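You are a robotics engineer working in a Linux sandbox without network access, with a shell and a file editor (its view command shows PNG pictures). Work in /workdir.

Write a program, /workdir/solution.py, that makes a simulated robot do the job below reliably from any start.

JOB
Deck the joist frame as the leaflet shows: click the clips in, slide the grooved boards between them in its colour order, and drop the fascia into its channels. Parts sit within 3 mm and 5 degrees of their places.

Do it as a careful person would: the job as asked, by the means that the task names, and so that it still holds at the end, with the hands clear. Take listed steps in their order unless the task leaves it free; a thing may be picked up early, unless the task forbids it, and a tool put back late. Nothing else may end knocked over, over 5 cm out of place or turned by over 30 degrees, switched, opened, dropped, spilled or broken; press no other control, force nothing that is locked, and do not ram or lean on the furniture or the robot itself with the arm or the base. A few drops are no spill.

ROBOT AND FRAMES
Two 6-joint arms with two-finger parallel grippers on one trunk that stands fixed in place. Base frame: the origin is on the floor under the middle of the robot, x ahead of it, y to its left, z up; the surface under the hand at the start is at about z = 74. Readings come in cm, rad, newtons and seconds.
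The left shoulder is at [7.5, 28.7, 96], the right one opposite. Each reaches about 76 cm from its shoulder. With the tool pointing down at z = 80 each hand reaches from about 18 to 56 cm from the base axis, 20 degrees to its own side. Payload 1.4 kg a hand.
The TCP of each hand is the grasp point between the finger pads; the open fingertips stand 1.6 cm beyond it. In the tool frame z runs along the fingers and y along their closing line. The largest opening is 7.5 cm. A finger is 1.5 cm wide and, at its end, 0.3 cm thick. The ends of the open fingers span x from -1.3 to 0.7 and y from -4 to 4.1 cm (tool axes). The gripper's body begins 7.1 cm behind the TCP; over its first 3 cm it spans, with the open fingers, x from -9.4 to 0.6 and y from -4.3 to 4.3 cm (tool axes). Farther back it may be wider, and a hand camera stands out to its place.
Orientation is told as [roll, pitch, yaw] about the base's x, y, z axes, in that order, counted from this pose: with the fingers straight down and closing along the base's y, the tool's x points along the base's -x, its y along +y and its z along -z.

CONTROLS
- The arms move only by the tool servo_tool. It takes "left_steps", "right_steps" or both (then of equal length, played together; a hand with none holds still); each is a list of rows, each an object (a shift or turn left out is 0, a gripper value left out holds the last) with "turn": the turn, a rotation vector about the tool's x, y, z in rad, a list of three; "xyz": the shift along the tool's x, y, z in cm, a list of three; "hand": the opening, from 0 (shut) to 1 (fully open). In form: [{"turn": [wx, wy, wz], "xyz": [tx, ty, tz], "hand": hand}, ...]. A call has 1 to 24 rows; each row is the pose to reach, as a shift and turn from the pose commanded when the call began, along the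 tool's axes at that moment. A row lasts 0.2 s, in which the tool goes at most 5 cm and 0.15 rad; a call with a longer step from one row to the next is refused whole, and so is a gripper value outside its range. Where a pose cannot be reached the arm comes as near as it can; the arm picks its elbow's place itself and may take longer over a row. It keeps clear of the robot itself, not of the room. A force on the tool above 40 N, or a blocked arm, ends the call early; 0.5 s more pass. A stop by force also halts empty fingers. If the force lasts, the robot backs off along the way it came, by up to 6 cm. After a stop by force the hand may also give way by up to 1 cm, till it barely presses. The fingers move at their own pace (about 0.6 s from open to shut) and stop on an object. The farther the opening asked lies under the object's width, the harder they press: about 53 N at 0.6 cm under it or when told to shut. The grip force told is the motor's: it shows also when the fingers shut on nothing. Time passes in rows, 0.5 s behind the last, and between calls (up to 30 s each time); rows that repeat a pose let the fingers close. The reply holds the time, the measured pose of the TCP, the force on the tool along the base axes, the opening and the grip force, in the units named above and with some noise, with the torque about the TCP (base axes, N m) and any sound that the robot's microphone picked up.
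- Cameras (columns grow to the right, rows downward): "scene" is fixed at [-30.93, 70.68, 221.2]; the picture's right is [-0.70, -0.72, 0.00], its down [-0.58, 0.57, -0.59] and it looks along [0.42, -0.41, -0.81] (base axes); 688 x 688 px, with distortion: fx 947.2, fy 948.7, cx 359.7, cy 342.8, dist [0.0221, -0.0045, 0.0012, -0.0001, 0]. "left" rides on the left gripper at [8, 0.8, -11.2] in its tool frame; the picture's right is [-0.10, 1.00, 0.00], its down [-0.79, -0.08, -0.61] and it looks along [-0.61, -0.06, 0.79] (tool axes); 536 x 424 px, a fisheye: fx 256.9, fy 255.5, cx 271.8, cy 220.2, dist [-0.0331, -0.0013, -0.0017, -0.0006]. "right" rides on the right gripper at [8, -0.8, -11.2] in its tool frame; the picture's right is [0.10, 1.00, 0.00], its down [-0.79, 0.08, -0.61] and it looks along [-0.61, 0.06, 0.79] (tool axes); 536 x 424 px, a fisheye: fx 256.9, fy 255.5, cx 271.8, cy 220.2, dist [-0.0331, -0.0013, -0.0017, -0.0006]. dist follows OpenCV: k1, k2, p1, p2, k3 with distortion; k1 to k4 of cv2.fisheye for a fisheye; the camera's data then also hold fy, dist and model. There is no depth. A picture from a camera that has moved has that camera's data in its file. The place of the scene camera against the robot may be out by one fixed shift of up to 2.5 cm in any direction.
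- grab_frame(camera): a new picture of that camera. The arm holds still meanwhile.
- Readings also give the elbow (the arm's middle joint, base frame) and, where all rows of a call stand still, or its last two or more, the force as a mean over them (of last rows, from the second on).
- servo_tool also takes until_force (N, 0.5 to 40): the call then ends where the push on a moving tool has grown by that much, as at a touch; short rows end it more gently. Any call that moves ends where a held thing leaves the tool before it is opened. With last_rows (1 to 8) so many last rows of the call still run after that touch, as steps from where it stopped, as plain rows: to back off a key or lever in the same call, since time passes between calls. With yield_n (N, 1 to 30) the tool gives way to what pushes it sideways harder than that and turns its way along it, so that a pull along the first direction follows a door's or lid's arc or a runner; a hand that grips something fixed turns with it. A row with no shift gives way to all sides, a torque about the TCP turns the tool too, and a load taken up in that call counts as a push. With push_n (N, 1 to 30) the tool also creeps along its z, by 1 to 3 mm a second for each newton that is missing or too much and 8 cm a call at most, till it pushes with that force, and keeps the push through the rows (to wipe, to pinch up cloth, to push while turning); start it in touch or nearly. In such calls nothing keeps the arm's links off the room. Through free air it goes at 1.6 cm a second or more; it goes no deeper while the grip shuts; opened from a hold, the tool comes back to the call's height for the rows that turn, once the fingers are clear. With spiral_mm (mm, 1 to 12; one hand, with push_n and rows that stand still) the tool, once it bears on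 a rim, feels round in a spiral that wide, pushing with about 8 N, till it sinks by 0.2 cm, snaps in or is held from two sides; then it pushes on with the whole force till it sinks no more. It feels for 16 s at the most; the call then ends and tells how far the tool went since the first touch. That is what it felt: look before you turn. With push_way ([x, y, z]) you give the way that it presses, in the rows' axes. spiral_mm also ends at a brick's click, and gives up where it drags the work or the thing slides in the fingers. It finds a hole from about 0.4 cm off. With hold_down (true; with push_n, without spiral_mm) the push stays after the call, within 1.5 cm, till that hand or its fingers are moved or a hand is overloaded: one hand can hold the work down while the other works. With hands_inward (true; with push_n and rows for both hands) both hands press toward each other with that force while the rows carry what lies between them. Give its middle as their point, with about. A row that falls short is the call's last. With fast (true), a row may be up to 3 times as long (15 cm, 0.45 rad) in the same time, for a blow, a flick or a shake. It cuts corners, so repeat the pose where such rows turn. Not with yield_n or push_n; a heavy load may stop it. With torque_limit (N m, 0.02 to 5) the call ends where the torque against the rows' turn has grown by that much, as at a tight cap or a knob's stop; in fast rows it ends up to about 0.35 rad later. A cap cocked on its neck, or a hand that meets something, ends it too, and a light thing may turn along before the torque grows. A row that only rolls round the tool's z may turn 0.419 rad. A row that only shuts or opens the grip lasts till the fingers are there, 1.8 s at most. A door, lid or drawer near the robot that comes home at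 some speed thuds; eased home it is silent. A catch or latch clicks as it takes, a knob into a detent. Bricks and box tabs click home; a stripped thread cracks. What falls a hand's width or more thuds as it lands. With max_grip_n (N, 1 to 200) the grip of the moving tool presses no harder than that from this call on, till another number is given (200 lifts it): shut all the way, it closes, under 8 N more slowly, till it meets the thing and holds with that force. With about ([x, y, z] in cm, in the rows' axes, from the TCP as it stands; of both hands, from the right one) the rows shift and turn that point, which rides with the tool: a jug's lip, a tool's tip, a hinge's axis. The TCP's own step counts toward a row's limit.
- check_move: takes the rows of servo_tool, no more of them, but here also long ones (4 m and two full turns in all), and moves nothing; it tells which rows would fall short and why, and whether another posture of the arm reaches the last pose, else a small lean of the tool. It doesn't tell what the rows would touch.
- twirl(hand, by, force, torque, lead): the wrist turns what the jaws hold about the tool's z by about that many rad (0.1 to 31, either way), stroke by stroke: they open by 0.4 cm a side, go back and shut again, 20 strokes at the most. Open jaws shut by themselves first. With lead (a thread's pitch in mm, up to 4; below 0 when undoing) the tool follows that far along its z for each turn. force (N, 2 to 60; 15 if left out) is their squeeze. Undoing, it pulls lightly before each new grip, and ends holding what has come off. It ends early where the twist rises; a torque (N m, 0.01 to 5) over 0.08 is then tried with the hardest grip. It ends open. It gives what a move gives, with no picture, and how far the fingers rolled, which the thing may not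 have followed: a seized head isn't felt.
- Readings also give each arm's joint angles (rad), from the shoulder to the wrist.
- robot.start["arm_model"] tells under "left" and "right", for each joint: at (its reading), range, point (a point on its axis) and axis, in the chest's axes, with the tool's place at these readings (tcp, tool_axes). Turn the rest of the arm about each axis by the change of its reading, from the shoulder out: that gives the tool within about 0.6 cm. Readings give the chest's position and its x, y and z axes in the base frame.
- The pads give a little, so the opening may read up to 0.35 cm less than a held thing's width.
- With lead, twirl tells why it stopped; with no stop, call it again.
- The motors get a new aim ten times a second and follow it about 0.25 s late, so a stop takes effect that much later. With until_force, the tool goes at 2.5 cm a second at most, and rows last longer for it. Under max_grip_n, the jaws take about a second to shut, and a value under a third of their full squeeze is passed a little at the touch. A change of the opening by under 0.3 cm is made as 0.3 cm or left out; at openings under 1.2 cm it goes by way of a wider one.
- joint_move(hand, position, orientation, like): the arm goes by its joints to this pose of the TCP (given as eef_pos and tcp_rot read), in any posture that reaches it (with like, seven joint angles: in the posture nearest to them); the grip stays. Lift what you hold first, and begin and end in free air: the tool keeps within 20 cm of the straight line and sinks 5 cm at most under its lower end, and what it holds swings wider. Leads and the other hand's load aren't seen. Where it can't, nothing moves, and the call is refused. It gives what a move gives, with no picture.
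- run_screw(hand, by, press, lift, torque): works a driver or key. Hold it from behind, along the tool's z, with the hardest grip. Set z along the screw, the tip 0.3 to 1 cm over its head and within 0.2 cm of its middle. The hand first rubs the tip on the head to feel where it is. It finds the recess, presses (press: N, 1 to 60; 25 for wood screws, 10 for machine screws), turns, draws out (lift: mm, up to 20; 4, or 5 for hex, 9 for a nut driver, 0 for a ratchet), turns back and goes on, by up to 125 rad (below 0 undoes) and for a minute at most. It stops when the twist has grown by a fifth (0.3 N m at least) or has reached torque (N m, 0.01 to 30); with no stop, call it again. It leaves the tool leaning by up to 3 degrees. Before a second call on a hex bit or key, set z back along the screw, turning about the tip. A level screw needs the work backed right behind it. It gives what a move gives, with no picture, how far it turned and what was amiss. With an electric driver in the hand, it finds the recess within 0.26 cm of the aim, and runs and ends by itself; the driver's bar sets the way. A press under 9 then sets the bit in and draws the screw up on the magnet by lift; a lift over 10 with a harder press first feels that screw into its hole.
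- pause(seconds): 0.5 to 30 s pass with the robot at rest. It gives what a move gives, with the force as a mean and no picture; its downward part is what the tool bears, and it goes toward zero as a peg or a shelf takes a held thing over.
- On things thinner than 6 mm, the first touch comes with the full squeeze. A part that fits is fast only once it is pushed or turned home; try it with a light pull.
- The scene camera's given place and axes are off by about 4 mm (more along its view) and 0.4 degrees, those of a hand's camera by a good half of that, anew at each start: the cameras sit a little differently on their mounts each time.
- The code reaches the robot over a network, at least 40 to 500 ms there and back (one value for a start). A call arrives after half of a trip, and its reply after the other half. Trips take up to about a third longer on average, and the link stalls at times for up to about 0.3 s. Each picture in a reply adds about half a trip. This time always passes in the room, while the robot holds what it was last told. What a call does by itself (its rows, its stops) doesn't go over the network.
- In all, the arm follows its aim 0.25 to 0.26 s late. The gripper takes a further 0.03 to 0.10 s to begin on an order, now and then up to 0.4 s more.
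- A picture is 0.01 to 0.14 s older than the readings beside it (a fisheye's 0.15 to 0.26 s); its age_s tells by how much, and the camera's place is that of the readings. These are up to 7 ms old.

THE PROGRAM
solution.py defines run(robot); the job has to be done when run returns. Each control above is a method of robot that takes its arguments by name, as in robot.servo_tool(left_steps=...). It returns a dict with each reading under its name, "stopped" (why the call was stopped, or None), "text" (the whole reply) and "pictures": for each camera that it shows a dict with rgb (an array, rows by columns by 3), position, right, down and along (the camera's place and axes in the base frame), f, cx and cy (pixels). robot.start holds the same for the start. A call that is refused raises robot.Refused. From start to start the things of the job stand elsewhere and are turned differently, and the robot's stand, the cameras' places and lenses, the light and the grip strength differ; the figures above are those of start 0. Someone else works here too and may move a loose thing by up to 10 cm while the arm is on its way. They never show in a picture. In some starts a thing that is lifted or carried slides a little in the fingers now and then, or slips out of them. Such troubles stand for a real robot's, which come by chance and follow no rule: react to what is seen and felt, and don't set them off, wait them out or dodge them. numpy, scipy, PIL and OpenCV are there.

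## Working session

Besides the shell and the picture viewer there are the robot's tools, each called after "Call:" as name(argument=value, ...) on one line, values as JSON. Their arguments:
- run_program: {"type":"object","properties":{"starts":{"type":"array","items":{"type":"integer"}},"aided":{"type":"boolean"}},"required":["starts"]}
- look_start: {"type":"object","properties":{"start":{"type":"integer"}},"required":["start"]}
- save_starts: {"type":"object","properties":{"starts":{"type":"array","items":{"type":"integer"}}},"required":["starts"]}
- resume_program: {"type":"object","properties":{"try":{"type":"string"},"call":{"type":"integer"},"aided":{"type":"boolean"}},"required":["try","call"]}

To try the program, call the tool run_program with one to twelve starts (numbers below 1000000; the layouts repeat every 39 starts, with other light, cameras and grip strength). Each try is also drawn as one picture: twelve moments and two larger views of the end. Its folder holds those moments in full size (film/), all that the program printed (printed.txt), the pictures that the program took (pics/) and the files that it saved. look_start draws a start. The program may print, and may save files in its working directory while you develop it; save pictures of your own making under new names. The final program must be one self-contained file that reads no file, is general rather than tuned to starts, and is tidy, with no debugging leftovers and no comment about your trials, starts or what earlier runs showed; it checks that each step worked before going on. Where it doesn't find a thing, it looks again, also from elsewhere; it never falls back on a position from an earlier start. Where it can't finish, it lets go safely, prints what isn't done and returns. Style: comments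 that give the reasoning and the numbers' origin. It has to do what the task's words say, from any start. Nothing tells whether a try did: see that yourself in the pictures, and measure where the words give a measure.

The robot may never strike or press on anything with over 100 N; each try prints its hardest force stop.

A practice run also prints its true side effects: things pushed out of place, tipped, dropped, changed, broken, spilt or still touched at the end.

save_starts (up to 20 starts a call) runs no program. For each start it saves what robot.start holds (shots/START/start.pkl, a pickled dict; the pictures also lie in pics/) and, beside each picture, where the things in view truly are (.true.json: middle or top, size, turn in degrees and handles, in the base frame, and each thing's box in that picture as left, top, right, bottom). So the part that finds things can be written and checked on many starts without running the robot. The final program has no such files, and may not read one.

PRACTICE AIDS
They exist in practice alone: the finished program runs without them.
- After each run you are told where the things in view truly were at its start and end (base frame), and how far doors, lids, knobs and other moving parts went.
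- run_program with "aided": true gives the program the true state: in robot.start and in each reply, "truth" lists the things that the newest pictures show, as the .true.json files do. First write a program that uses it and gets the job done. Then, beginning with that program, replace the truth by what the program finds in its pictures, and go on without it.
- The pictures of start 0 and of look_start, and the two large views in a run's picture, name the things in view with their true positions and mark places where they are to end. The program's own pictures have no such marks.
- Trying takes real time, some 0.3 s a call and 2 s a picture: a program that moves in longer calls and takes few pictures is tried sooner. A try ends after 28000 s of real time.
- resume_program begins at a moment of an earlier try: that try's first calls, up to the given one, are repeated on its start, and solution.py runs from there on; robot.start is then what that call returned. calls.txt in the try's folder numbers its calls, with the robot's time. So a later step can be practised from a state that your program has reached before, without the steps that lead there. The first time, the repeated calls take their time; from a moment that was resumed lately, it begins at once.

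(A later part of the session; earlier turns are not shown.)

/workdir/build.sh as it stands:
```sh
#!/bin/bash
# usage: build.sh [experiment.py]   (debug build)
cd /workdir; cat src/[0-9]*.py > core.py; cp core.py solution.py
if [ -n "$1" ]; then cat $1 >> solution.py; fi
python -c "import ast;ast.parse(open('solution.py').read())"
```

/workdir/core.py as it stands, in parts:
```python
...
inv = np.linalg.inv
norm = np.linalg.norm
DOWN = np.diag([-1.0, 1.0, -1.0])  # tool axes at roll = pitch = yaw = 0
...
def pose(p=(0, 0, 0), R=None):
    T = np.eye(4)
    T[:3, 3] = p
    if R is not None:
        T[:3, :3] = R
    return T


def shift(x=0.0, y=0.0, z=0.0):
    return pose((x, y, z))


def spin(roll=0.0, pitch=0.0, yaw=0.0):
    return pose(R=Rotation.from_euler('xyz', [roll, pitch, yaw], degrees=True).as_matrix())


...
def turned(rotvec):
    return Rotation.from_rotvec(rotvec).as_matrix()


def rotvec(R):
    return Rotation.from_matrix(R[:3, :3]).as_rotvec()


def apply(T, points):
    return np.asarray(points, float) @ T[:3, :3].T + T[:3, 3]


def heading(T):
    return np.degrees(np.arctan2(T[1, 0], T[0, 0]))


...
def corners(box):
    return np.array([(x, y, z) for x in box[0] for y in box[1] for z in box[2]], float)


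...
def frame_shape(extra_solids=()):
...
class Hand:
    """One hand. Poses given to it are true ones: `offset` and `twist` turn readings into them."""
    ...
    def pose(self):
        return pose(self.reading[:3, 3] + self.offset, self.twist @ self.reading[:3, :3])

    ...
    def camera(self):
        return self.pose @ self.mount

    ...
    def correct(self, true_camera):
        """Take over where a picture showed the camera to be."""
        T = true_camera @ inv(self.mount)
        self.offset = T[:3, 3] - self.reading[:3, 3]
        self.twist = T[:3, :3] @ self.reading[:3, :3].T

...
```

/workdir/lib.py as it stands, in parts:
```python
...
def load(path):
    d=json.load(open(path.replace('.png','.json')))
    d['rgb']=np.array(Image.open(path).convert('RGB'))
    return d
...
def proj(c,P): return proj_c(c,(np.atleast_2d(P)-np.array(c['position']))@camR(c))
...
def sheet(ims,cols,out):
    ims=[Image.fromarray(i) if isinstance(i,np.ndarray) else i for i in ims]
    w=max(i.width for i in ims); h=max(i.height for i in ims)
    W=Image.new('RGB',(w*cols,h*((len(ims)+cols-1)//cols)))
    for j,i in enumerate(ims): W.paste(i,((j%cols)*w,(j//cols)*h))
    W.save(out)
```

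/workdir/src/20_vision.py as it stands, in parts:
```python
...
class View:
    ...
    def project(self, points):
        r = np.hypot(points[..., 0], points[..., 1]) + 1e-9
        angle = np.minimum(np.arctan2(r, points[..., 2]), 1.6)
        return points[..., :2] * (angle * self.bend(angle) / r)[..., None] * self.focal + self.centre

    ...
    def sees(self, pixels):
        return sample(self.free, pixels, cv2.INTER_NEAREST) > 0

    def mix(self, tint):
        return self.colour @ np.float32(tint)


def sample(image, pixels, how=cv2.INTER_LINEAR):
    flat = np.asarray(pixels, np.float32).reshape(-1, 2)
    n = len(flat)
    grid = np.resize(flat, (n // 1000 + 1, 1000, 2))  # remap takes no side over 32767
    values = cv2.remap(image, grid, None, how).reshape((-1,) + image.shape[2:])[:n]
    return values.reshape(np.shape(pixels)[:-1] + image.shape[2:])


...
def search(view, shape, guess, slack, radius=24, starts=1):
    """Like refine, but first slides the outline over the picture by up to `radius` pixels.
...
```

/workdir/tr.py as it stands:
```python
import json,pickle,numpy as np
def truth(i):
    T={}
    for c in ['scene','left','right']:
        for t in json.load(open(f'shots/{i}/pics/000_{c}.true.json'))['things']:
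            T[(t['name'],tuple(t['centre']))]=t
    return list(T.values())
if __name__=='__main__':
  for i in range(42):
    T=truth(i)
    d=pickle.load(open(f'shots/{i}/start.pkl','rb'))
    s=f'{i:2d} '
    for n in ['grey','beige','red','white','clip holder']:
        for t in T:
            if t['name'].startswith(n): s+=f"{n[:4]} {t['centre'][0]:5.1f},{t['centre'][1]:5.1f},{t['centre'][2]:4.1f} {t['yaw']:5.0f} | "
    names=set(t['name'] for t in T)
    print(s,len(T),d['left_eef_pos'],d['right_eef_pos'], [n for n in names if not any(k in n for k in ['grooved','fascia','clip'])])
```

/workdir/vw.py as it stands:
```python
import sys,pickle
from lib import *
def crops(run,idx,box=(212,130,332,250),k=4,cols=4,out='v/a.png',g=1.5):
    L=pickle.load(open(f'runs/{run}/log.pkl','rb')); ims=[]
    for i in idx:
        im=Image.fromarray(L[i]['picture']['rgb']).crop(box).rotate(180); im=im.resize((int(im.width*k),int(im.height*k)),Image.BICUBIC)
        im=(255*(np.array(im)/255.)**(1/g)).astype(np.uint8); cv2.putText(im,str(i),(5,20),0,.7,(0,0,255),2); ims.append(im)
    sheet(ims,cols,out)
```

View /workdir/v/a.png

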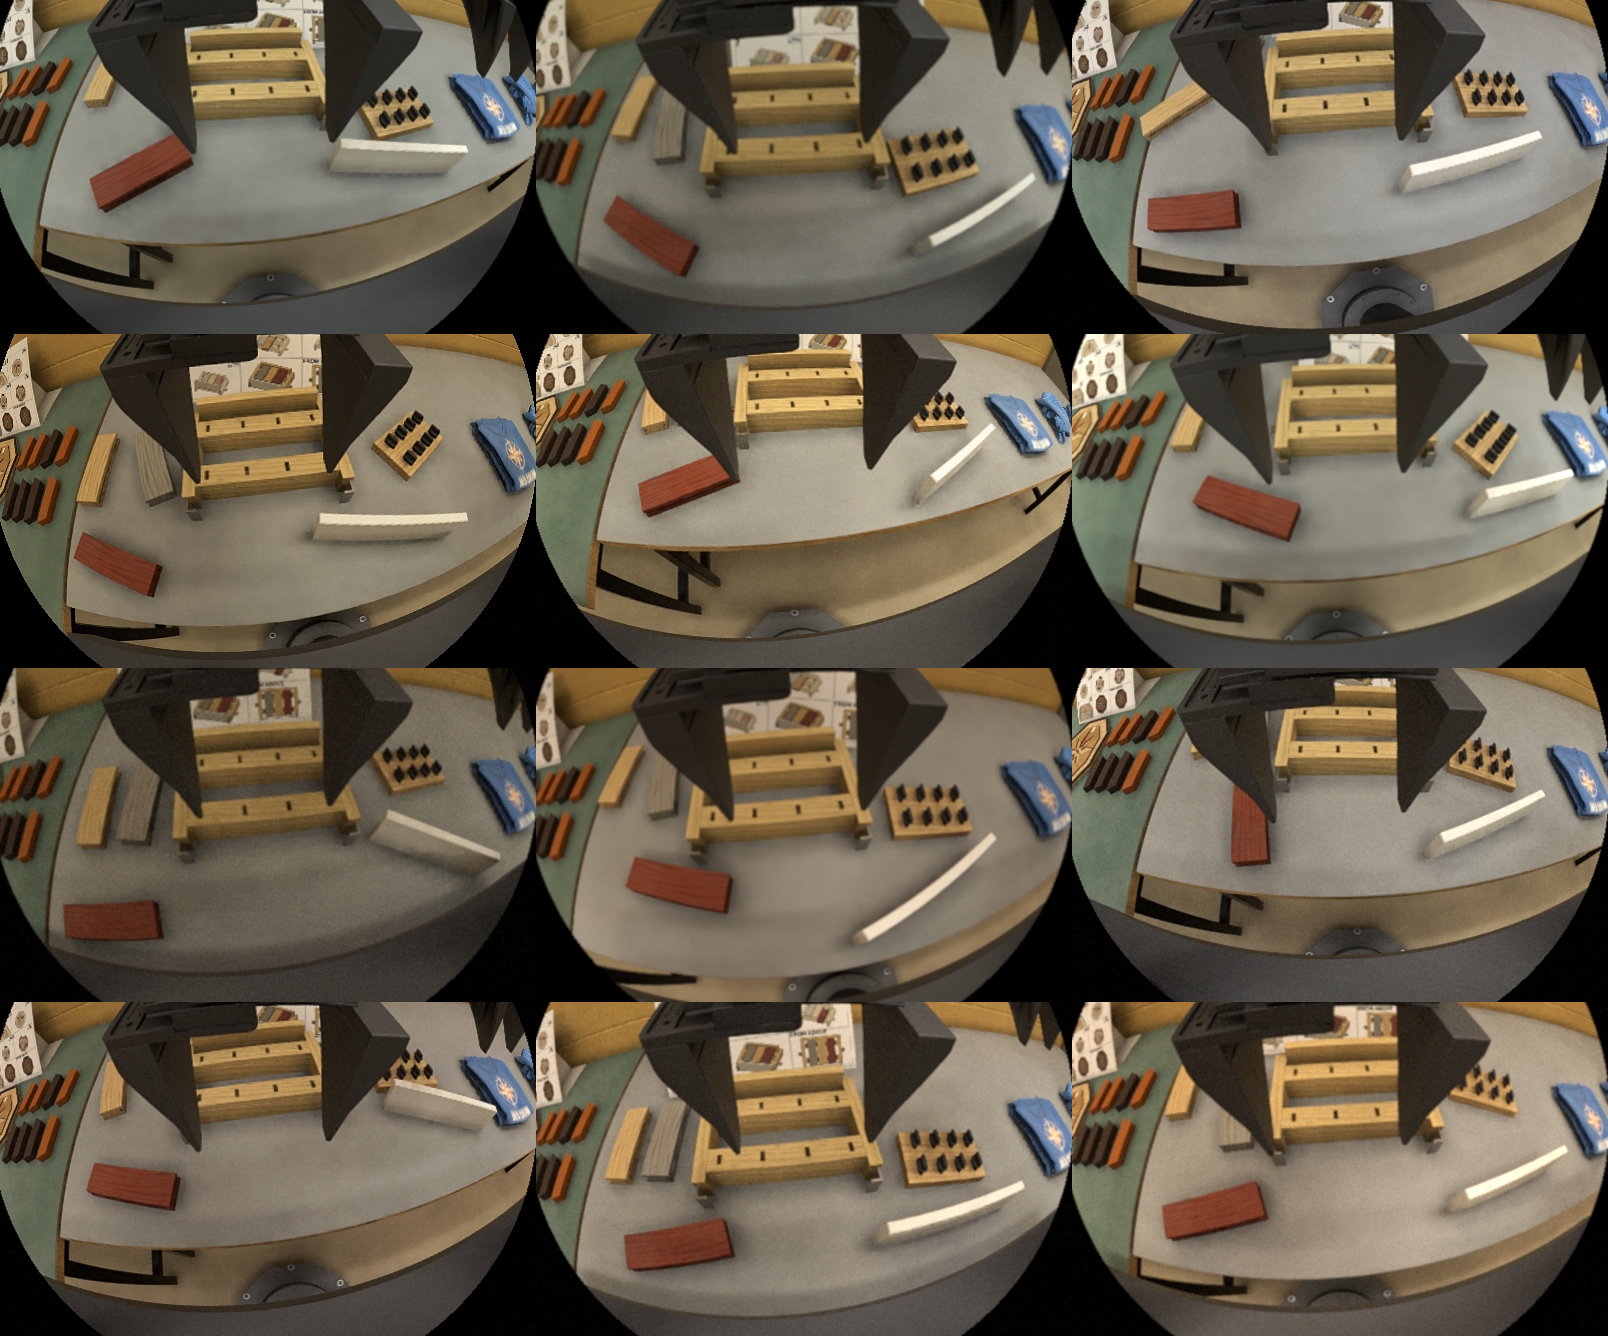

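```bash
cd /workdir; cat > co.py <<'E'
from dv import *
import time,io,contextlib
from tr import truth
class StartRobot:
    def __init__(s,i): s.start=pickle.load(open(f'shots/{i}/start.pkl','rb'))
    def grab_frame(s,camera): return {'pictures':{camera:s.start['pictures'][camera]}}
def quiet(f,*a,**k):
    with contextlib.redirect_stdout(io.StringIO()): return f(*a,**k)
CELL=0.4
GRID=np.stack(np.meshgrid(np.arange(8,85,CELL),np.arange(-58,68,CELL),indexing='ij'),-1)
def top_view(view,camera,z,image):
    pts=np.dstack([GRID,np.full(GRID.shape[:2],z)])
    px=view.project(apply(inv(camera),pts)).astype(np.float32)
    return cv2.remap(image,px,None,cv2.INTER_LINEAR), cv2.remap(view.free,px,None,cv2.INTER_NEAREST)
def sweep(view,camera,z,shape,yaws,keep=3):
    top,free=top_view(view,camera,z,view.mix(shape.tint))
    top=cv2.GaussianBlur(top,(0,0),1.0)
    slope=np.dstack(np.gradient(top))/(np.abs(top)[...,None]+25)
    slope*=(cv2.erode(free,np.ones((3,3)))/(norm(slope,axis=2)+0.03))[...,None]
    slope=slope.astype(np.float32)
    flat=np.abs(shape.points[:,2])<0.01
    r=int(norm(shape.points,axis=1).max()/CELL)+2
    maps=[]
    for yaw in yaws:
        T=spin(yaw=yaw); k=np.zeros((2*r+1,2*r+1,2),np.float32)
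        ij=np.round(apply(T,shape.points[flat])[:,:2]/CELL).astype(int)+r
        np.add.at(k,tuple(ij.T),apply(T,shape.bright[flat])[:,:2]/flat.sum())
        maps.append(sum(cv2.filter2D(slope[...,c],-1,k[...,c],borderType=cv2.BORDER_CONSTANT) for c in (0,1)))
    best,which=np.max(maps,0),np.argmax(maps,0); out=[]
    for _ in range(keep):
        i,j=np.unravel_index(best.argmax(),best.shape)
        out.append((best[i,j],shift(*GRID[i,j],z)@spin(yaw=yaws[which[i,j]])))
        best[norm(GRID-GRID[i,j],axis=2)<2.5]=-1
    return out
def levelled(camera,T,z):
    "true camera and level pose of thing"
    up=camera[:3,:3]@T[:3,2]; axis=np.cross(up,[0,0,1]); camera=pose(camera[:3,3],turned(axis/(norm(axis)+1e-12)*np.arccos(np.clip(up[2],-1,1)))@camera[:3,:3])
    camera[2,3]+=z-(camera@T)[2,3]
    return camera,camera@T
if __name__=='__main__':
  fs=frame_shape(); res={}
  for i in range(39):
    rb=StartRobot(i); s=f'{i:2d}'
    for side in ('left','right'):
        h=Hand(rb,side); ok=quiet(h.calibrate); v=quiet(h.look); t=time.time(); c=[]
        for pitch in (-4,0,4):
          for roll in (-4,0,4):
            cam=pose(h.camera[:3,3],(spin(roll,pitch)@h.camera)[:3,:3])
            c+=[(m,inv(cam)@T) for m,T in sweep(v,cam,79,fs,(-6,-3,0,3,6),1)]
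        c.sort(key=lambda a:-a[0])
        f=max((search(v,fs,T,(1.5,1.5,1.5,3,3,3),radius=8) for m,T in c[:4]),key=lambda f:f.share*f.count)
        cam,F=levelled(h.camera,f.T,79); h.correct(cam)
        res[i,side]=(cam,F,f.share,f.count)
        s+=f' | {int(ok)} m{c[0][0]:.2f} {f.share:.2f} {f.count:3d} F {F[0,3]:5.1f} {F[1,3]:5.1f} {heading(F):5.1f} tw {np.degrees(rotvec(h.twist))[:2].round(1)} dz {h.offset[2]:.1f} {time.time()-t:.1f}s'
    print(s)
  pickle.dump(res,open('co.pkl','wb'))
E
./build.sh; python co.py
```

```text
 0 | 1 m0.27 1.00 109 F  54.0   5.5   0.8 tw [-2.9 -2. ] dz -0.0 0.4s | 1 m0.30 1.00 131 F  51.2   6.3   2.8 tw [-1.2  1.9] dz -0.1 0.4s
 1 | 1 m0.27 1.00 130 F  54.1   4.9  -1.4 tw [-1.6 -4. ] dz -0.2 0.4s | 1 m0.42 0.92 282 F  54.3   4.0  -1.6 tw [3.  0.2] dz 0.1 0.4s
 2 | 1 m0.40 1.00 183 F  47.7  -0.6  -0.4 tw [2.1 1.7] dz -0.3 0.4s | 1 m0.52 0.98 315 F  47.6   0.7   1.6 tw [-2.5 -0.8] dz 0.4 0.4s
 3 | 1 m0.43 0.99 216 F  43.8   4.8  -2.5 tw [-0.7 -2.3] dz -0.0 0.4s | 1 m0.57 1.00 259 F  42.8   4.7  -0.4 tw [-4.9  0.5] dz -0.3 0.4s
 4 | 1 m0.26 0.42 222 F  43.4  10.4  -0.2 tw [-1.4 -0.6] dz 0.3 0.4s | 1 m0.53 0.90 322 F  53.4  10.3   0.6 tw [-0.7 -2.6] dz -0.0 0.4s
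 5 | 1 m0.53 1.00 248 F  41.9   8.6  -3.5 tw [0.8 4.2] dz -0.0 0.3s | 1 m0.53 1.00 252 F  43.6   9.5  -1.2 tw [-1.9 -0.3] dz -0.1 0.4s
 6 | 1 m0.47 0.98 237 F  43.8   0.0  -0.9 tw [-1.1 -2.4] dz -0.1 0.4s | 1 m0.54 0.91 324 F  42.3   0.3   1.3 tw [ 0.6 -1.7] dz -0.5 0.4s
 7 | 1 m0.25 1.00 118 F  52.5   8.8  -0.8 tw [1.6 2.3] dz -0.1 0.4s | 1 m0.49 0.86 325 F  53.7  10.8   0.5 tw [ 0.6 -6. ] dz -0.3 0.4s
 8 | 1 m0.33 1.00 173 F  54.1   5.8   0.5 tw [-2.5 -1.7] dz -0.3 0.4s | 1 m0.41 0.89 269 F  55.6   3.4  -2.4 tw [0.9 0.2] dz 0.3 0.4s
 9 | 1 m0.46 1.00 217 F  47.9  15.2   1.0 tw [2.2 0.2] dz 0.0 0.4s | 1 m0.44 0.93 325 F  48.9  13.6  -1.2 tw [2.  1.8] dz -0.6 0.4s
10 | 1 m0.24 0.28 281 F  20.3  37.0  -2.5 tw [0.5 4.3] dz 3.5 0.4s | 1 m0.31 0.84 208 F  61.1   2.7  -3.2 tw [ 2.6 -0.5] dz 0.2 0.4s
11 | 1 m0.24 0.47 186 F  49.1  -3.9   1.7 tw [-4.1 -1.7] dz 0.0 0.4s | 1 m0.28 0.88 185 F  58.2  -4.7   0.3 tw [-0.3 -2.9] dz -0.5 0.4s
12 | 1 m0.21 0.43 187 F  41.7   3.1   3.3 tw [1.3 3.1] dz -0.5 0.4s | 1 m0.44 1.00 228 F  54.1   4.2  -1.9 tw [-1.6  0.3] dz 0.0 0.4s
13 | 1 m0.30 1.00 145 F  48.2   5.0   0.3 tw [ 1.4 -0.6] dz -0.3 0.4s | 1 m0.44 1.00 206 F  49.3   4.1  -3.8 tw [-0.8  2.8] dz -0.1 0.4s
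14 | 1 m0.43 1.00 214 F  43.9   5.4   0.3 tw [-2.  -1.9] dz 0.1 0.4s | 1 m0.55 0.99 322 F  45.6   4.6  -1.7 tw [-0.4 -2.3] dz -0.1 0.4s
15 | 1 m0.54 1.00 249 F  43.4  -4.8  -0.1 tw [ 1.4 -1.6] dz -0.3 0.4s | 1 m0.57 1.00 265 F  41.7  -4.7   2.6 tw [-1.1  1.3] dz 0.1 0.4s
16 | 1 m0.29 0.99 141 F  53.6  -5.8  -1.8 tw [-0.8 -2.2] dz -0.2 0.4s | 1 m0.40 1.00 185 F  52.8  -5.0   0.5 tw [-1.7 -0.2] dz 0.1 0.4s
17 | 1 m0.31 1.00 170 F  53.6  -2.0  -5.9 tw [-2.9 -2.3] dz -0.0 0.4s | 1 m0.42 0.99 193 F  53.0  -0.0  -0.3 tw [0.8 0.6] dz -0.3 0.4s
18 | 1 m0.25 1.00 104 F  52.7  -0.7  -0.4 tw [2.2 1. ] dz -0.2 0.4s | 1 m0.41 0.95 274 F  52.7  -0.3   0.4 tw [ 1.6 -0.3] dz -0.0 0.4s
19 | 1 m0.24 0.36 225 F  43.1  11.0  -2.5 tw [2.1 0.5] dz -0.2 0.4s | 1 m0.44 0.93 289 F  56.1   4.0  -2.1 tw [-1.5 -3.1] dz -0.0 0.4s
20 | 1 m0.53 1.00 255 F  44.1   5.9   0.9 tw [-0.1 -3.7] dz -0.1 0.4s | 1 m0.68 1.00 310 F  43.8   4.9  -1.6 tw [0.5 1.2] dz 0.2 0.4s
21 | 1 m0.48 1.00 200 F  47.8  -5.3  -0.5 tw [ 2.  -0.1] dz -0.3 0.3s | 1 m0.48 0.98 304 F  47.1  -4.7   1.3 tw [1.2 0.1] dz 0.2 0.4s
22 | 1 m0.42 1.00 209 F  43.4   0.4   1.6 tw [-1.3  0. ] dz -0.0 0.4s | 1 m0.61 1.00 270 F  43.3  -0.2   0.5 tw [-1.4 -1.9] dz 0.1 0.4s
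23 | 1 m0.42 1.00 181 F  42.0   4.8   1.3 tw [4.3 2.7] dz -0.3 0.4s | 1 m0.61 1.00 276 F  43.6   4.8  -1.2 tw [-0.2  0.7] dz 0.1 0.4s
24 | 1 m0.51 1.00 225 F  43.5  -0.5  -1.9 tw [-1.7 -1.1] dz 0.0 0.4s | 1 m0.64 1.00 304 F  41.0   0.6   3.6 tw [-0.1  1.5] dz 0.1 0.4s
25 | 1 m0.28 1.00 115 F  53.7   0.3   1.0 tw [-0.9 -0.7] dz -0.1 0.4s | 1 m0.44 0.97 269 F  52.3   0.0   0.6 tw [2.  0.4] dz -0.1 0.4s
26 | 1 m0.46 1.00 246 F  48.8  15.6   1.2 tw [-0.2 -3.4] dz 0.0 0.4s | 1 m0.55 0.94 324 F  51.1  13.3  -3.0 tw [-0.2  0.8] dz -0.3 0.4s
27 | 1 m0.46 1.00 206 F  53.5   4.5  -1.0 tw [-1.7 -1.4] dz 0.1 0.4s | 1 m0.23 1.00 106 F  52.2   4.7  -0.7 tw [-3.6  3.1] dz -0.3 0.4s
28 | 1 m0.33 1.00 153 F  47.8  -5.7  -1.4 tw [0.8 0.8] dz -0.4 0.3s | 1 m0.45 0.98 262 F  46.1  -4.5   2.0 tw [ 2.7 -0.1] dz -0.5 0.4s
29 | 1 m0.56 1.00 248 F  43.4   9.5  -1.6 tw [-1.3 -0.9] dz -0.1 0.4s | 1 m0.55 1.00 261 F  41.1  11.0   4.3 tw [1.1 0.9] dz 0.2 0.4s
30 | 1 m0.47 1.00 223 F  43.4   9.7  -1.8 tw [ 0.8 -1.7] dz -0.1 0.4s | 1 m0.53 1.00 226 F  45.1   8.5  -5.4 tw [-3.2 -0.4] dz -0.4 0.4s
31 | 1 m0.46 1.00 223 F  42.0   9.4   0.4 tw [3.3 2.5] dz -0.0 0.4s | 1 m0.50 0.89 315 F  44.5   9.8  -1.2 tw [ 1.3 -1. ] dz 0.2 0.4s
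32 | 1 m0.26 1.00 123 F  53.3  -0.9  -2.1 tw [ 0.9 -2.1] dz -0.2 0.4s | 1 m0.38 0.87 252 F  54.0  -1.0  -0.8 tw [-0.6  0.9] dz 0.0 0.4s
33 | 1 m0.24 0.24 310 F  27.6  24.3  -2.5 tw [-6.2 -7.5] dz 3.9 0.3s | 1 m0.48 0.90 299 F  51.6   5.2   1.5 tw [2.  1.1] dz 0.3 0.4s
34 | 1 m0.42 1.00 177 F  48.6  10.8   2.5 tw [-0.6 -1.2] dz 0.1 0.4s | 1 m0.49 0.88 321 F  50.0   8.7  -2.0 tw [2.6 0.2] dz -0.2 0.4s
35 | 1 m0.43 1.00 186 F  43.1  -1.1  -3.6 tw [-0.5  0.5] dz 0.0 0.4s | 1 m0.54 0.99 260 F  45.1  -0.8  -4.6 tw [-0.5  1. ] dz 0.1 0.4s
36 | 1 m0.52 1.00 228 F  42.8  -6.6  -5.0 tw [-0.2  0.8] dz -0.1 0.4s | 1 m0.64 1.00 295 F  43.4  -5.2  -0.9 tw [0.7 1.1] dz 0.1 0.4s
37 | 1 m0.58 1.00 264 F  43.9  14.8  -2.3 tw [-0.3 -2.5] dz 0.1 0.4s | 1 m0.43 0.90 254 F  42.7  14.7   0.4 tw [0.2 0.1] dz -0.4 0.4s
38 | 1 m0.24 0.18 326 F  29.7  20.0   0.9 tw [  1.7 -10.3] dz 2.7 0.4s | 1 m0.38 0.98 196 F  51.1   1.9   5.2 tw [ 0.4 -1.6] dz 0.2 0.4s
```

```bash
cd /workdir; cat > co2.py <<'E'
from co import *
res=pickle.load(open('co.pkl','rb')); out={}; ims=[]
for i in range(39):
    if min(res[i,s][2] for s in('left','right'))<.8: continue
    rb=StartRobot(i); hs={}; a=[];b=[]
    for side in ('left','right'):
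        h=Hand(rb,side); quiet(h.calibrate); cam,F,*_=res[i,side]; hs[side]=h
        a.append((inv(F)@cam@inv(h.mount))[:2,3]); b.append(h.reading[:2,3])
    da,db=a[0]-a[1],b[0]-b[1]; yaw=np.degrees(np.arctan2(db[1],db[0])-np.arctan2(da[1],da[0]))
    F0=spin(yaw=yaw); F0[:2,3]=np.mean(b,0)-F0[:2,:2]@np.mean(a,0); F0[2,3]=79
    s=f'{i:2d} F {F0[:2,3].round(1)} {yaw:5.1f} d{norm(da)-norm(db):4.1f}/{norm(db):.0f}'
    for side in hs:
        cam,F,*_=res[i,side]; out[i,side]=(F0@inv(F)@cam,F0)
    for name,side in (('grey','left'),('beige','left'),('red','left'),('white','right'),('clip holder','right')):
        t=[t for t in truth(i) if t['name'].startswith(name)]
        if not t: continue
        t=t[0]; v=quiet(hs[side].look); T=inv(out[i,side][0])@shift(*t['centre'][:2],t['foot_top_z'][1])@spin(yaw=t['yaw'])
        g=np.stack(np.meshgrid(np.linspace(-.3,.3,5)*t['size'][0],np.linspace(-.3,.3,9)*t['size'][1],[0]),-1).reshape(-1,3)
        px=v.project(apply(T,g)); ok=v.sees(px)
        top,free=top_view(v,out[i,side][0],74,v.colour); near=(norm(GRID-F0[:2,3]+[10,0],axis=2)<32)&(free>0)
        tab=np.median(top[near],0)
        if ok.sum()>10:
            c=np.log(np.median(sample(v.colour,px[ok]),0)/tab); s+=f' |{name[:2]} {c[1]:5.2f} {c[0]-c[1]:5.2f} {c[1]-c[2]:5.2f}'
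        else: s+=' |'+' '*20
    print(s,tab.round())
    if i in (3,9,22,20,24,36):
        top,free=top_view(v:=quiet(hs['left'].look),out[i,'left'][0],76.5,v.rgb); top=cv2.resize(np.ascontiguousarray(top[::-1,::-1]),None,fx=2,fy=2)
        for t in truth(i):
            T=shift(*t['centre'])@spin(yaw=t['yaw']); c=apply(T,np.array([[1,1,0],[1,-1,0],[-1,-1,0],[-1,1,0]])*t['size']/2)
            if 'grooved' in t['name']: cv2.polylines(top,[np.int32(np.c_[(GRID[0,-1,1]-c[:,1]),(GRID[-1,0,0]-c[:,0])]/CELL*2+1)],True,(0,255,255))
        ims.append(top)
sheet(ims,3,'v/a.png'); pickle.dump(out,open('co2.pkl','wb'))
E
python co2.py
```

```text
 0 F [53.5  4.4]  -2.3 d-0.2/25 |                     |be  0.34  0.11  0.30 |re -0.63  0.58  0.21 |wh  0.51  0.01 -0.03 |cl -0.13  0.15  0.21 [141. 134. 112.]
 1 F [53.3  4.8]  -0.4 d-1.7/56 |                     |                     |re -0.69  0.61  0.25 |wh  0.65 -0.05 -0.09 |                     [124. 106.  85.]
 2 F [48.2  0.1]   0.8 d 1.4/54 |                     |be  0.28  0.16  0.29 |re -0.69  0.62  0.19 |wh  0.64 -0.03 -0.15 |cl -0.01  0.15  0.18 [121. 110.  83.]
 3 F [43.3  5.3]  -1.5 d 0.2/21 |gr  0.09 -0.00 -0.01 |be  0.36  0.12  0.27 |re -0.67  0.59  0.22 |wh  0.74 -0.10 -0.17 |cl  0.07  0.13  0.21 [134. 121.  93.]
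 5 F [43.1  9.7]  -0.3 d 0.9/31 |gr  0.01  0.03  0.00 |be  0.27  0.13  0.27 |re -0.58  0.58  0.15 |wh  0.67 -0.04 -0.13 |cl -0.04  0.14  0.20 [116. 113.  91.]
 6 F [43.4  0. ]  -0.1 d-0.8/57 |gr  0.07  0.03 -0.00 |be  0.29  0.15  0.28 |re -0.69  0.58  0.15 |wh  0.65 -0.04 -0.11 |                     [98. 88. 67.]
 7 F [53.1  9.6]  -0.1 d 1.6/59 |                     |be  0.19  0.15  0.28 |re -0.68  0.60  0.18 |wh  0.58 -0.03 -0.17 |cl -0.20  0.14  0.14 [125. 115.  89.]
 8 F [53.7  5.1]  -0.3 d-1.6/57 |                     |be  0.26  0.15  0.29 |re -0.64  0.60  0.19 |wh  0.64 -0.04 -0.10 |                     [130. 117.  92.]
 9 F [47.9 14.1]   0.2 d-0.8/61 |gr  0.02  0.03  0.01 |be  0.21  0.15  0.31 |re -0.73  0.62  0.22 |wh  0.61 -0.05 -0.18 |cl -0.30  0.14  0.14 [129. 115.  83.]
13 F [48.  5.]   0.1 d 0.7/32 |                     |                     |re -0.68  0.61  0.20 |wh  0.71 -0.02 -0.10 |cl -0.14  0.17  0.23 [115. 108.  93.]
14 F [43.5  5.5]   0.1 d-0.4/57 |gr  0.04 -0.00  0.02 |be  0.28  0.12  0.29 |re -0.75  0.60  0.21 |wh  0.55 -0.08 -0.17 |cl -0.22  0.10  0.16 [148. 126.  94.]
15 F [43.1 -5. ]   0.2 d-0.1/32 |                     |be  0.34  0.13  0.25 |re -0.67  0.59  0.13 |wh  0.65 -0.02 -0.17 |cl -0.00  0.17  0.20 [100.  90.  63.]
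16 F [53.3 -5.2]  -0.9 d 0.1/25 |                     |be  0.29  0.12  0.26 |re -0.69  0.59  0.19 |wh  0.65 -0.04 -0.08 |cl -0.19  0.15  0.20 [138. 130. 107.]
17 F [53.6 -0.1]  -1.7 d-1.1/30 |                     |                     |re -0.74  0.64  0.22 |wh  0.63 -0.02 -0.09 |cl -0.07  0.18  0.25 [124. 115.  93.]
18 F [52.9 -0.8]   0.1 d 0.1/55 |                     |                     |re -0.80  0.63  0.24 |wh  0.61 -0.07 -0.11 [147. 127.  99.]
20 F [43.5  5.2]  -0.7 d-0.6/31 |gr  0.12  0.02 -0.01 |be  0.33  0.13  0.28 |re -0.72  0.59  0.19 |wh  0.70 -0.04 -0.12 |cl -0.04  0.17  0.21 [129. 116.  89.]
21 F [47.9 -5.4]   0.3 d 0.0/53 |                     |                     |re -0.86  0.65  0.27 |wh  0.65 -0.04 -0.10 |cl -0.71  0.17  0.25 [120. 109.  85.]
22 F [43.4 -0. ]  -0.5 d-0.2/28 |gr  0.10  0.01 -0.02 |be  0.33  0.13  0.27 |re -0.69  0.59  0.15 |wh  0.65 -0.03 -0.12 |cl -0.18  0.17  0.17 [123. 107.  80.]
23 F [42.4  4.7]   1.8 d 1.3/27 |gr  0.11  0.04 -0.02 |be  0.33  0.15  0.25 |re -0.68  0.59  0.16 |wh  0.67 -0.04 -0.13 |cl -0.05  0.16  0.24 [130. 117.  96.]
24 F [43.4  0. ]  -0.8 d-0.4/34 |                     |be  0.29  0.16  0.29 |re -0.67  0.62  0.20 |wh  0.67 -0.03 -0.12 |cl -0.04  0.18  0.23 [118. 112.  89.]
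25 F [53.3 -0.5]  -0.4 d-0.8/58 |                     |be  0.18  0.14  0.30 |re -0.75  0.61  0.23 |wh  0.63 -0.04 -0.09 |                     [140. 130. 109.]
26 F [48.2 14.9]   0.0 d-0.8/58 |gr -0.00  0.02 -0.04 |be  0.19  0.14  0.24 |re -0.72  0.62  0.17 |wh  0.66 -0.06 -0.15 |cl -0.28  0.12  0.16 [123. 112.  83.]
27 F [53.2  4.8]  -1.6 d 0.4/31 |                     |be  0.22  0.15  0.25 |re -0.72  0.64  0.20 |wh  0.40 -0.01 -0.09 |cl -0.10  0.18  0.23 [155. 145. 114.]
28 F [48.  -5.8]  -0.3 d-0.7/52 |                     |be  0.20  0.16  0.28 |re -0.78  0.61  0.19 |wh  0.67 -0.03 -0.10 |                     [119. 110.  86.]
29 F [43.3 10. ]  -0.1 d-0.1/26 |gr  0.05  0.02 -0.02 |be  0.28  0.14  0.26 |re -0.72  0.58  0.14 |wh  0.74 -0.03 -0.13 |cl -0.02  0.15  0.24 [121. 110.  87.]
30 F [43.  10.1]  -0.5 d 0.4/23 |gr  0.10  0.02  0.01 |be  0.31  0.13  0.30 |re -0.64  0.62  0.23 |wh  0.66 -0.08 -0.12 |cl  0.02  0.17  0.25 [142. 132. 111.]
31 F [42.5  9.4]   0.6 d 1.3/54 |gr  0.05  0.03  0.03 |be  0.26  0.16  0.32 |re -0.67  0.61  0.22 |wh  0.40 -0.05 -0.12 |cl -0.56  0.14  0.19 [113. 100.  79.]
32 F [53.1 -0.1]   0.4 d-0.2/55 |                     |                     |re -0.77  0.62  0.22 |wh  0.58 -0.11 -0.16 |                     [158. 142. 110.]
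34 F [48.2  9.6]  -0.0 d-1.1/60 |gr -0.01  0.04  0.02 |be  0.21  0.17  0.31 |re -0.80  0.65  0.23 |wh  0.67 -0.04 -0.13 |cl -0.21  0.11  0.15 [112. 103.  81.]
35 F [43.3  0. ]  -0.0 d 0.2/28 |                     |be  0.36  0.15  0.29 |re -0.59  0.57  0.15 |wh  0.65 -0.02 -0.11 |cl -0.07  0.18  0.23 [119. 109.  85.]
36 F [43.4 -5.3]  -0.4 d-0.0/38 |gr  0.08  0.03  0.03 |be  0.29  0.15  0.30 |re -0.68  0.61  0.19 |wh  0.65 -0.05 -0.13 |cl -0.11  0.14  0.23 [134. 122.  94.]
37 F [43.3 14.9]  -0.1 d-0.8/58 |gr  0.02  0.04 -0.02 |be  0.24  0.16  0.27 |re -0.69  0.63  0.18 |wh  0.65 -0.06 -0.16 |cl -0.33  0.15  0.18 [127. 110.  80.]
```

View /workdir/v/a.png

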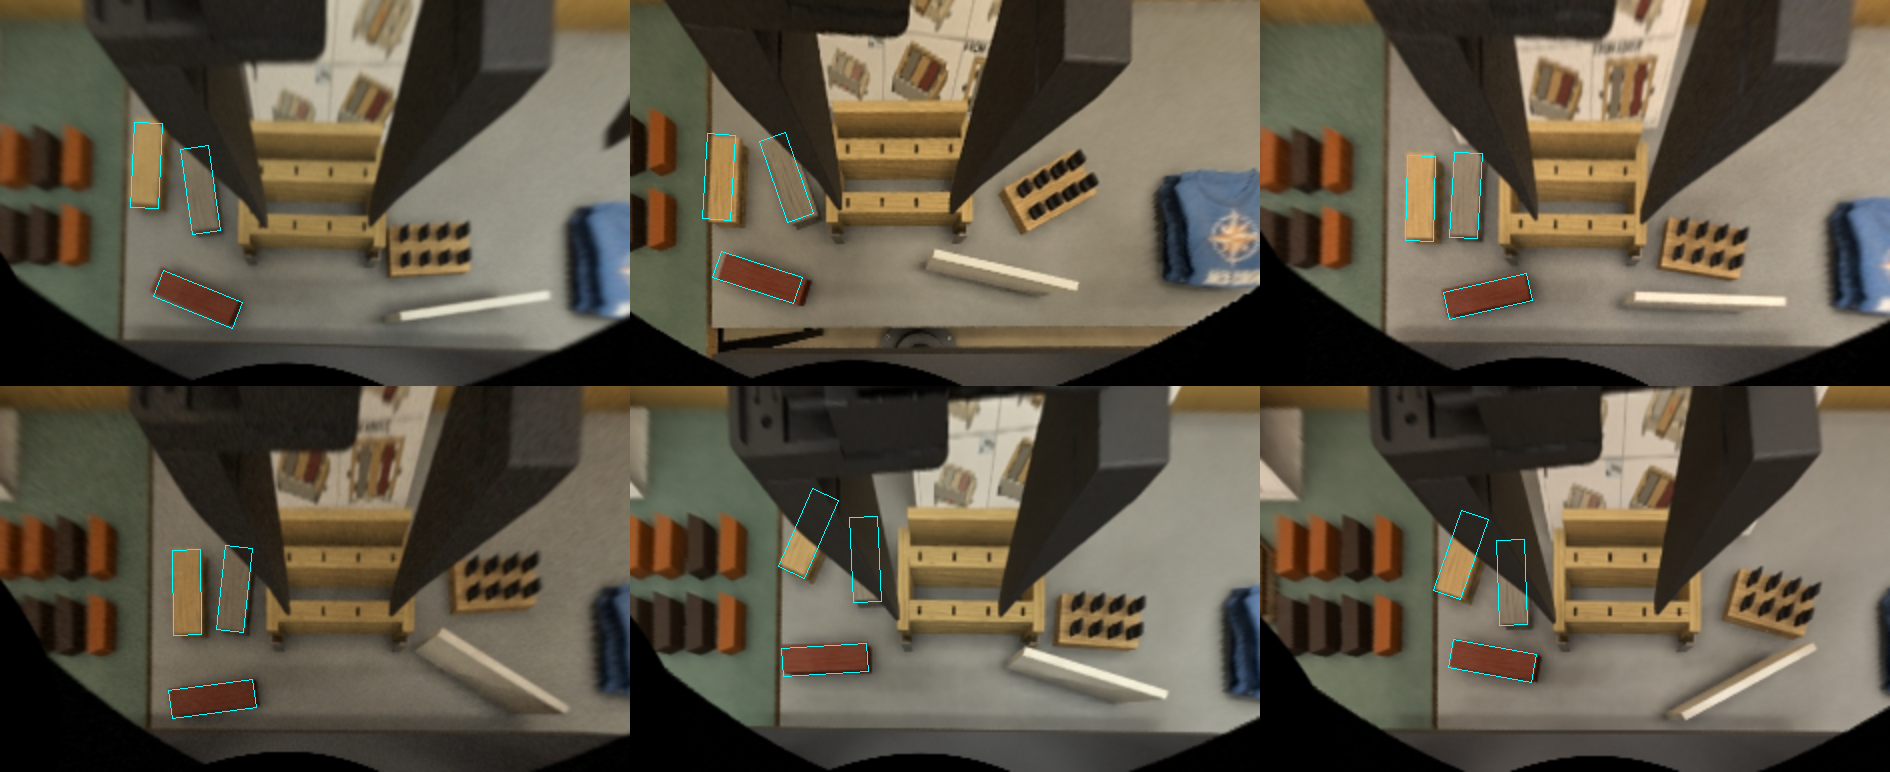

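```bash
cd /workdir; ls runs/007_start4 runs/007_start4/film runs/007_start4/pics | head -70; python -c "
from vw import *
crops('007_start4',[10,12],box=(0,0,536,424),k=1.3,cols=2,g=1.8)"
```

```text
runs/007_start4:
calls.txt
film
film.png
log.pkl
pics
printed.txt
solution.py

runs/007_start4/film:
00_0s.png
01_5s.png
02_10s.png
03_17s.png
04_24s.png
05_28s.png
06_34s.png
07_39s.png
08_45s.png
09_50s.png
10_55s.png
11_55s.png

runs/007_start4/pics:
000_left.json
000_left.png
000_right.json
000_right.png
000_scene.json
000_scene.png
002_left.json
002_left.png
005_right.json
005_right.png
007_right.json
007_right.png
009_right.json
009_right.png
012_right.json
012_right.png
014_right.json
014_right.png
016_right.json
016_right.png
018_right.json
018_right.png
021_right.json
021_right.png
023_right.json
023_right.png
026_left.json
026_left.png
028_left.json
028_left.png
030_left.json
030_left.png
031_scene.json
031_scene.png
035_right.json
035_right.png
037_right.json
037_right.png
039_right.json
039_right.png
041_right.json
041_right.png
044_right.json
044_right.png
046_right.json
046_right.png
```

View /workdir/v/a.png

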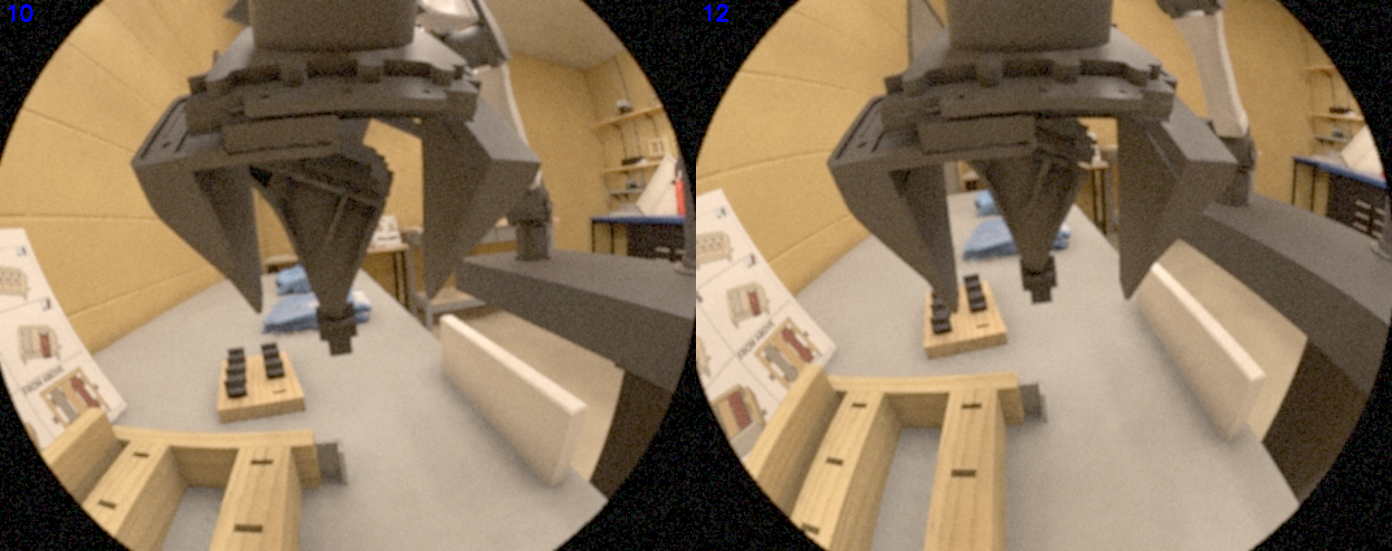

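```bash
cd /workdir; cat > hull.py <<'E'
from dv import *
from lib import load,proj
ims=[]
def draw(c,T,mirror):
    k=4; im=cv2.resize((255*(c['rgb']/255.)**(1/1.8)).astype(np.uint8),None,fx=k,fy=k,interpolation=cv2.INTER_CUBIC)
    cam=T@pose((8,-.8*mirror,-11.2),np.array([[.1*mirror,1,0],[-.79,.08*mirror,-.61],[-.61,.06*mirror,.79]]).T)
    def box(T,b,col):
        P=corners(b); px=(proj(c,apply(T,P))+.5)*k
        for i in range(8):
            for j in range(i):
                if (P[i]!=P[j]).sum()==1: cv2.line(im,tuple(map(int,px[i])),tuple(map(int,px[j])),col,1)
    box(cam,((-2,2),(-2,2),(-3.5,0)),(0,255,0)); box(T,((-9.4,.6),(-4.3,4.3),(-10.1,-7.1)),(255,0,0)); box(T,((-1.3,.7),(-4,4),(1.5,1.6)),(0,255,255))
    u,w=(proj(c,apply(T,[[0,0,-9]]))[0]*k).astype(int); return im[max(w-300,0):w+300,max(u-300,0):u+300]
for i,s in ((0,'right'),(1,'left'),(2,'left'),(3,'left'),(5,'left'),(9,'left')):
    d=pickle.load(open(f'shots/{i}/start.pkl','rb')); c=load(f'shots/{i}/pics/000_scene.png')
    T=pose(d[s+'_eef_pos'],Rotation.from_euler('xyz',d[s+'_tcp_rot']).as_matrix()@DOWN); ims.append(draw(c,T,1 if s=='right' else -1))
sheet(ims,3,'v/a.png')
E
python hull.py
```

```text
(no output)
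```

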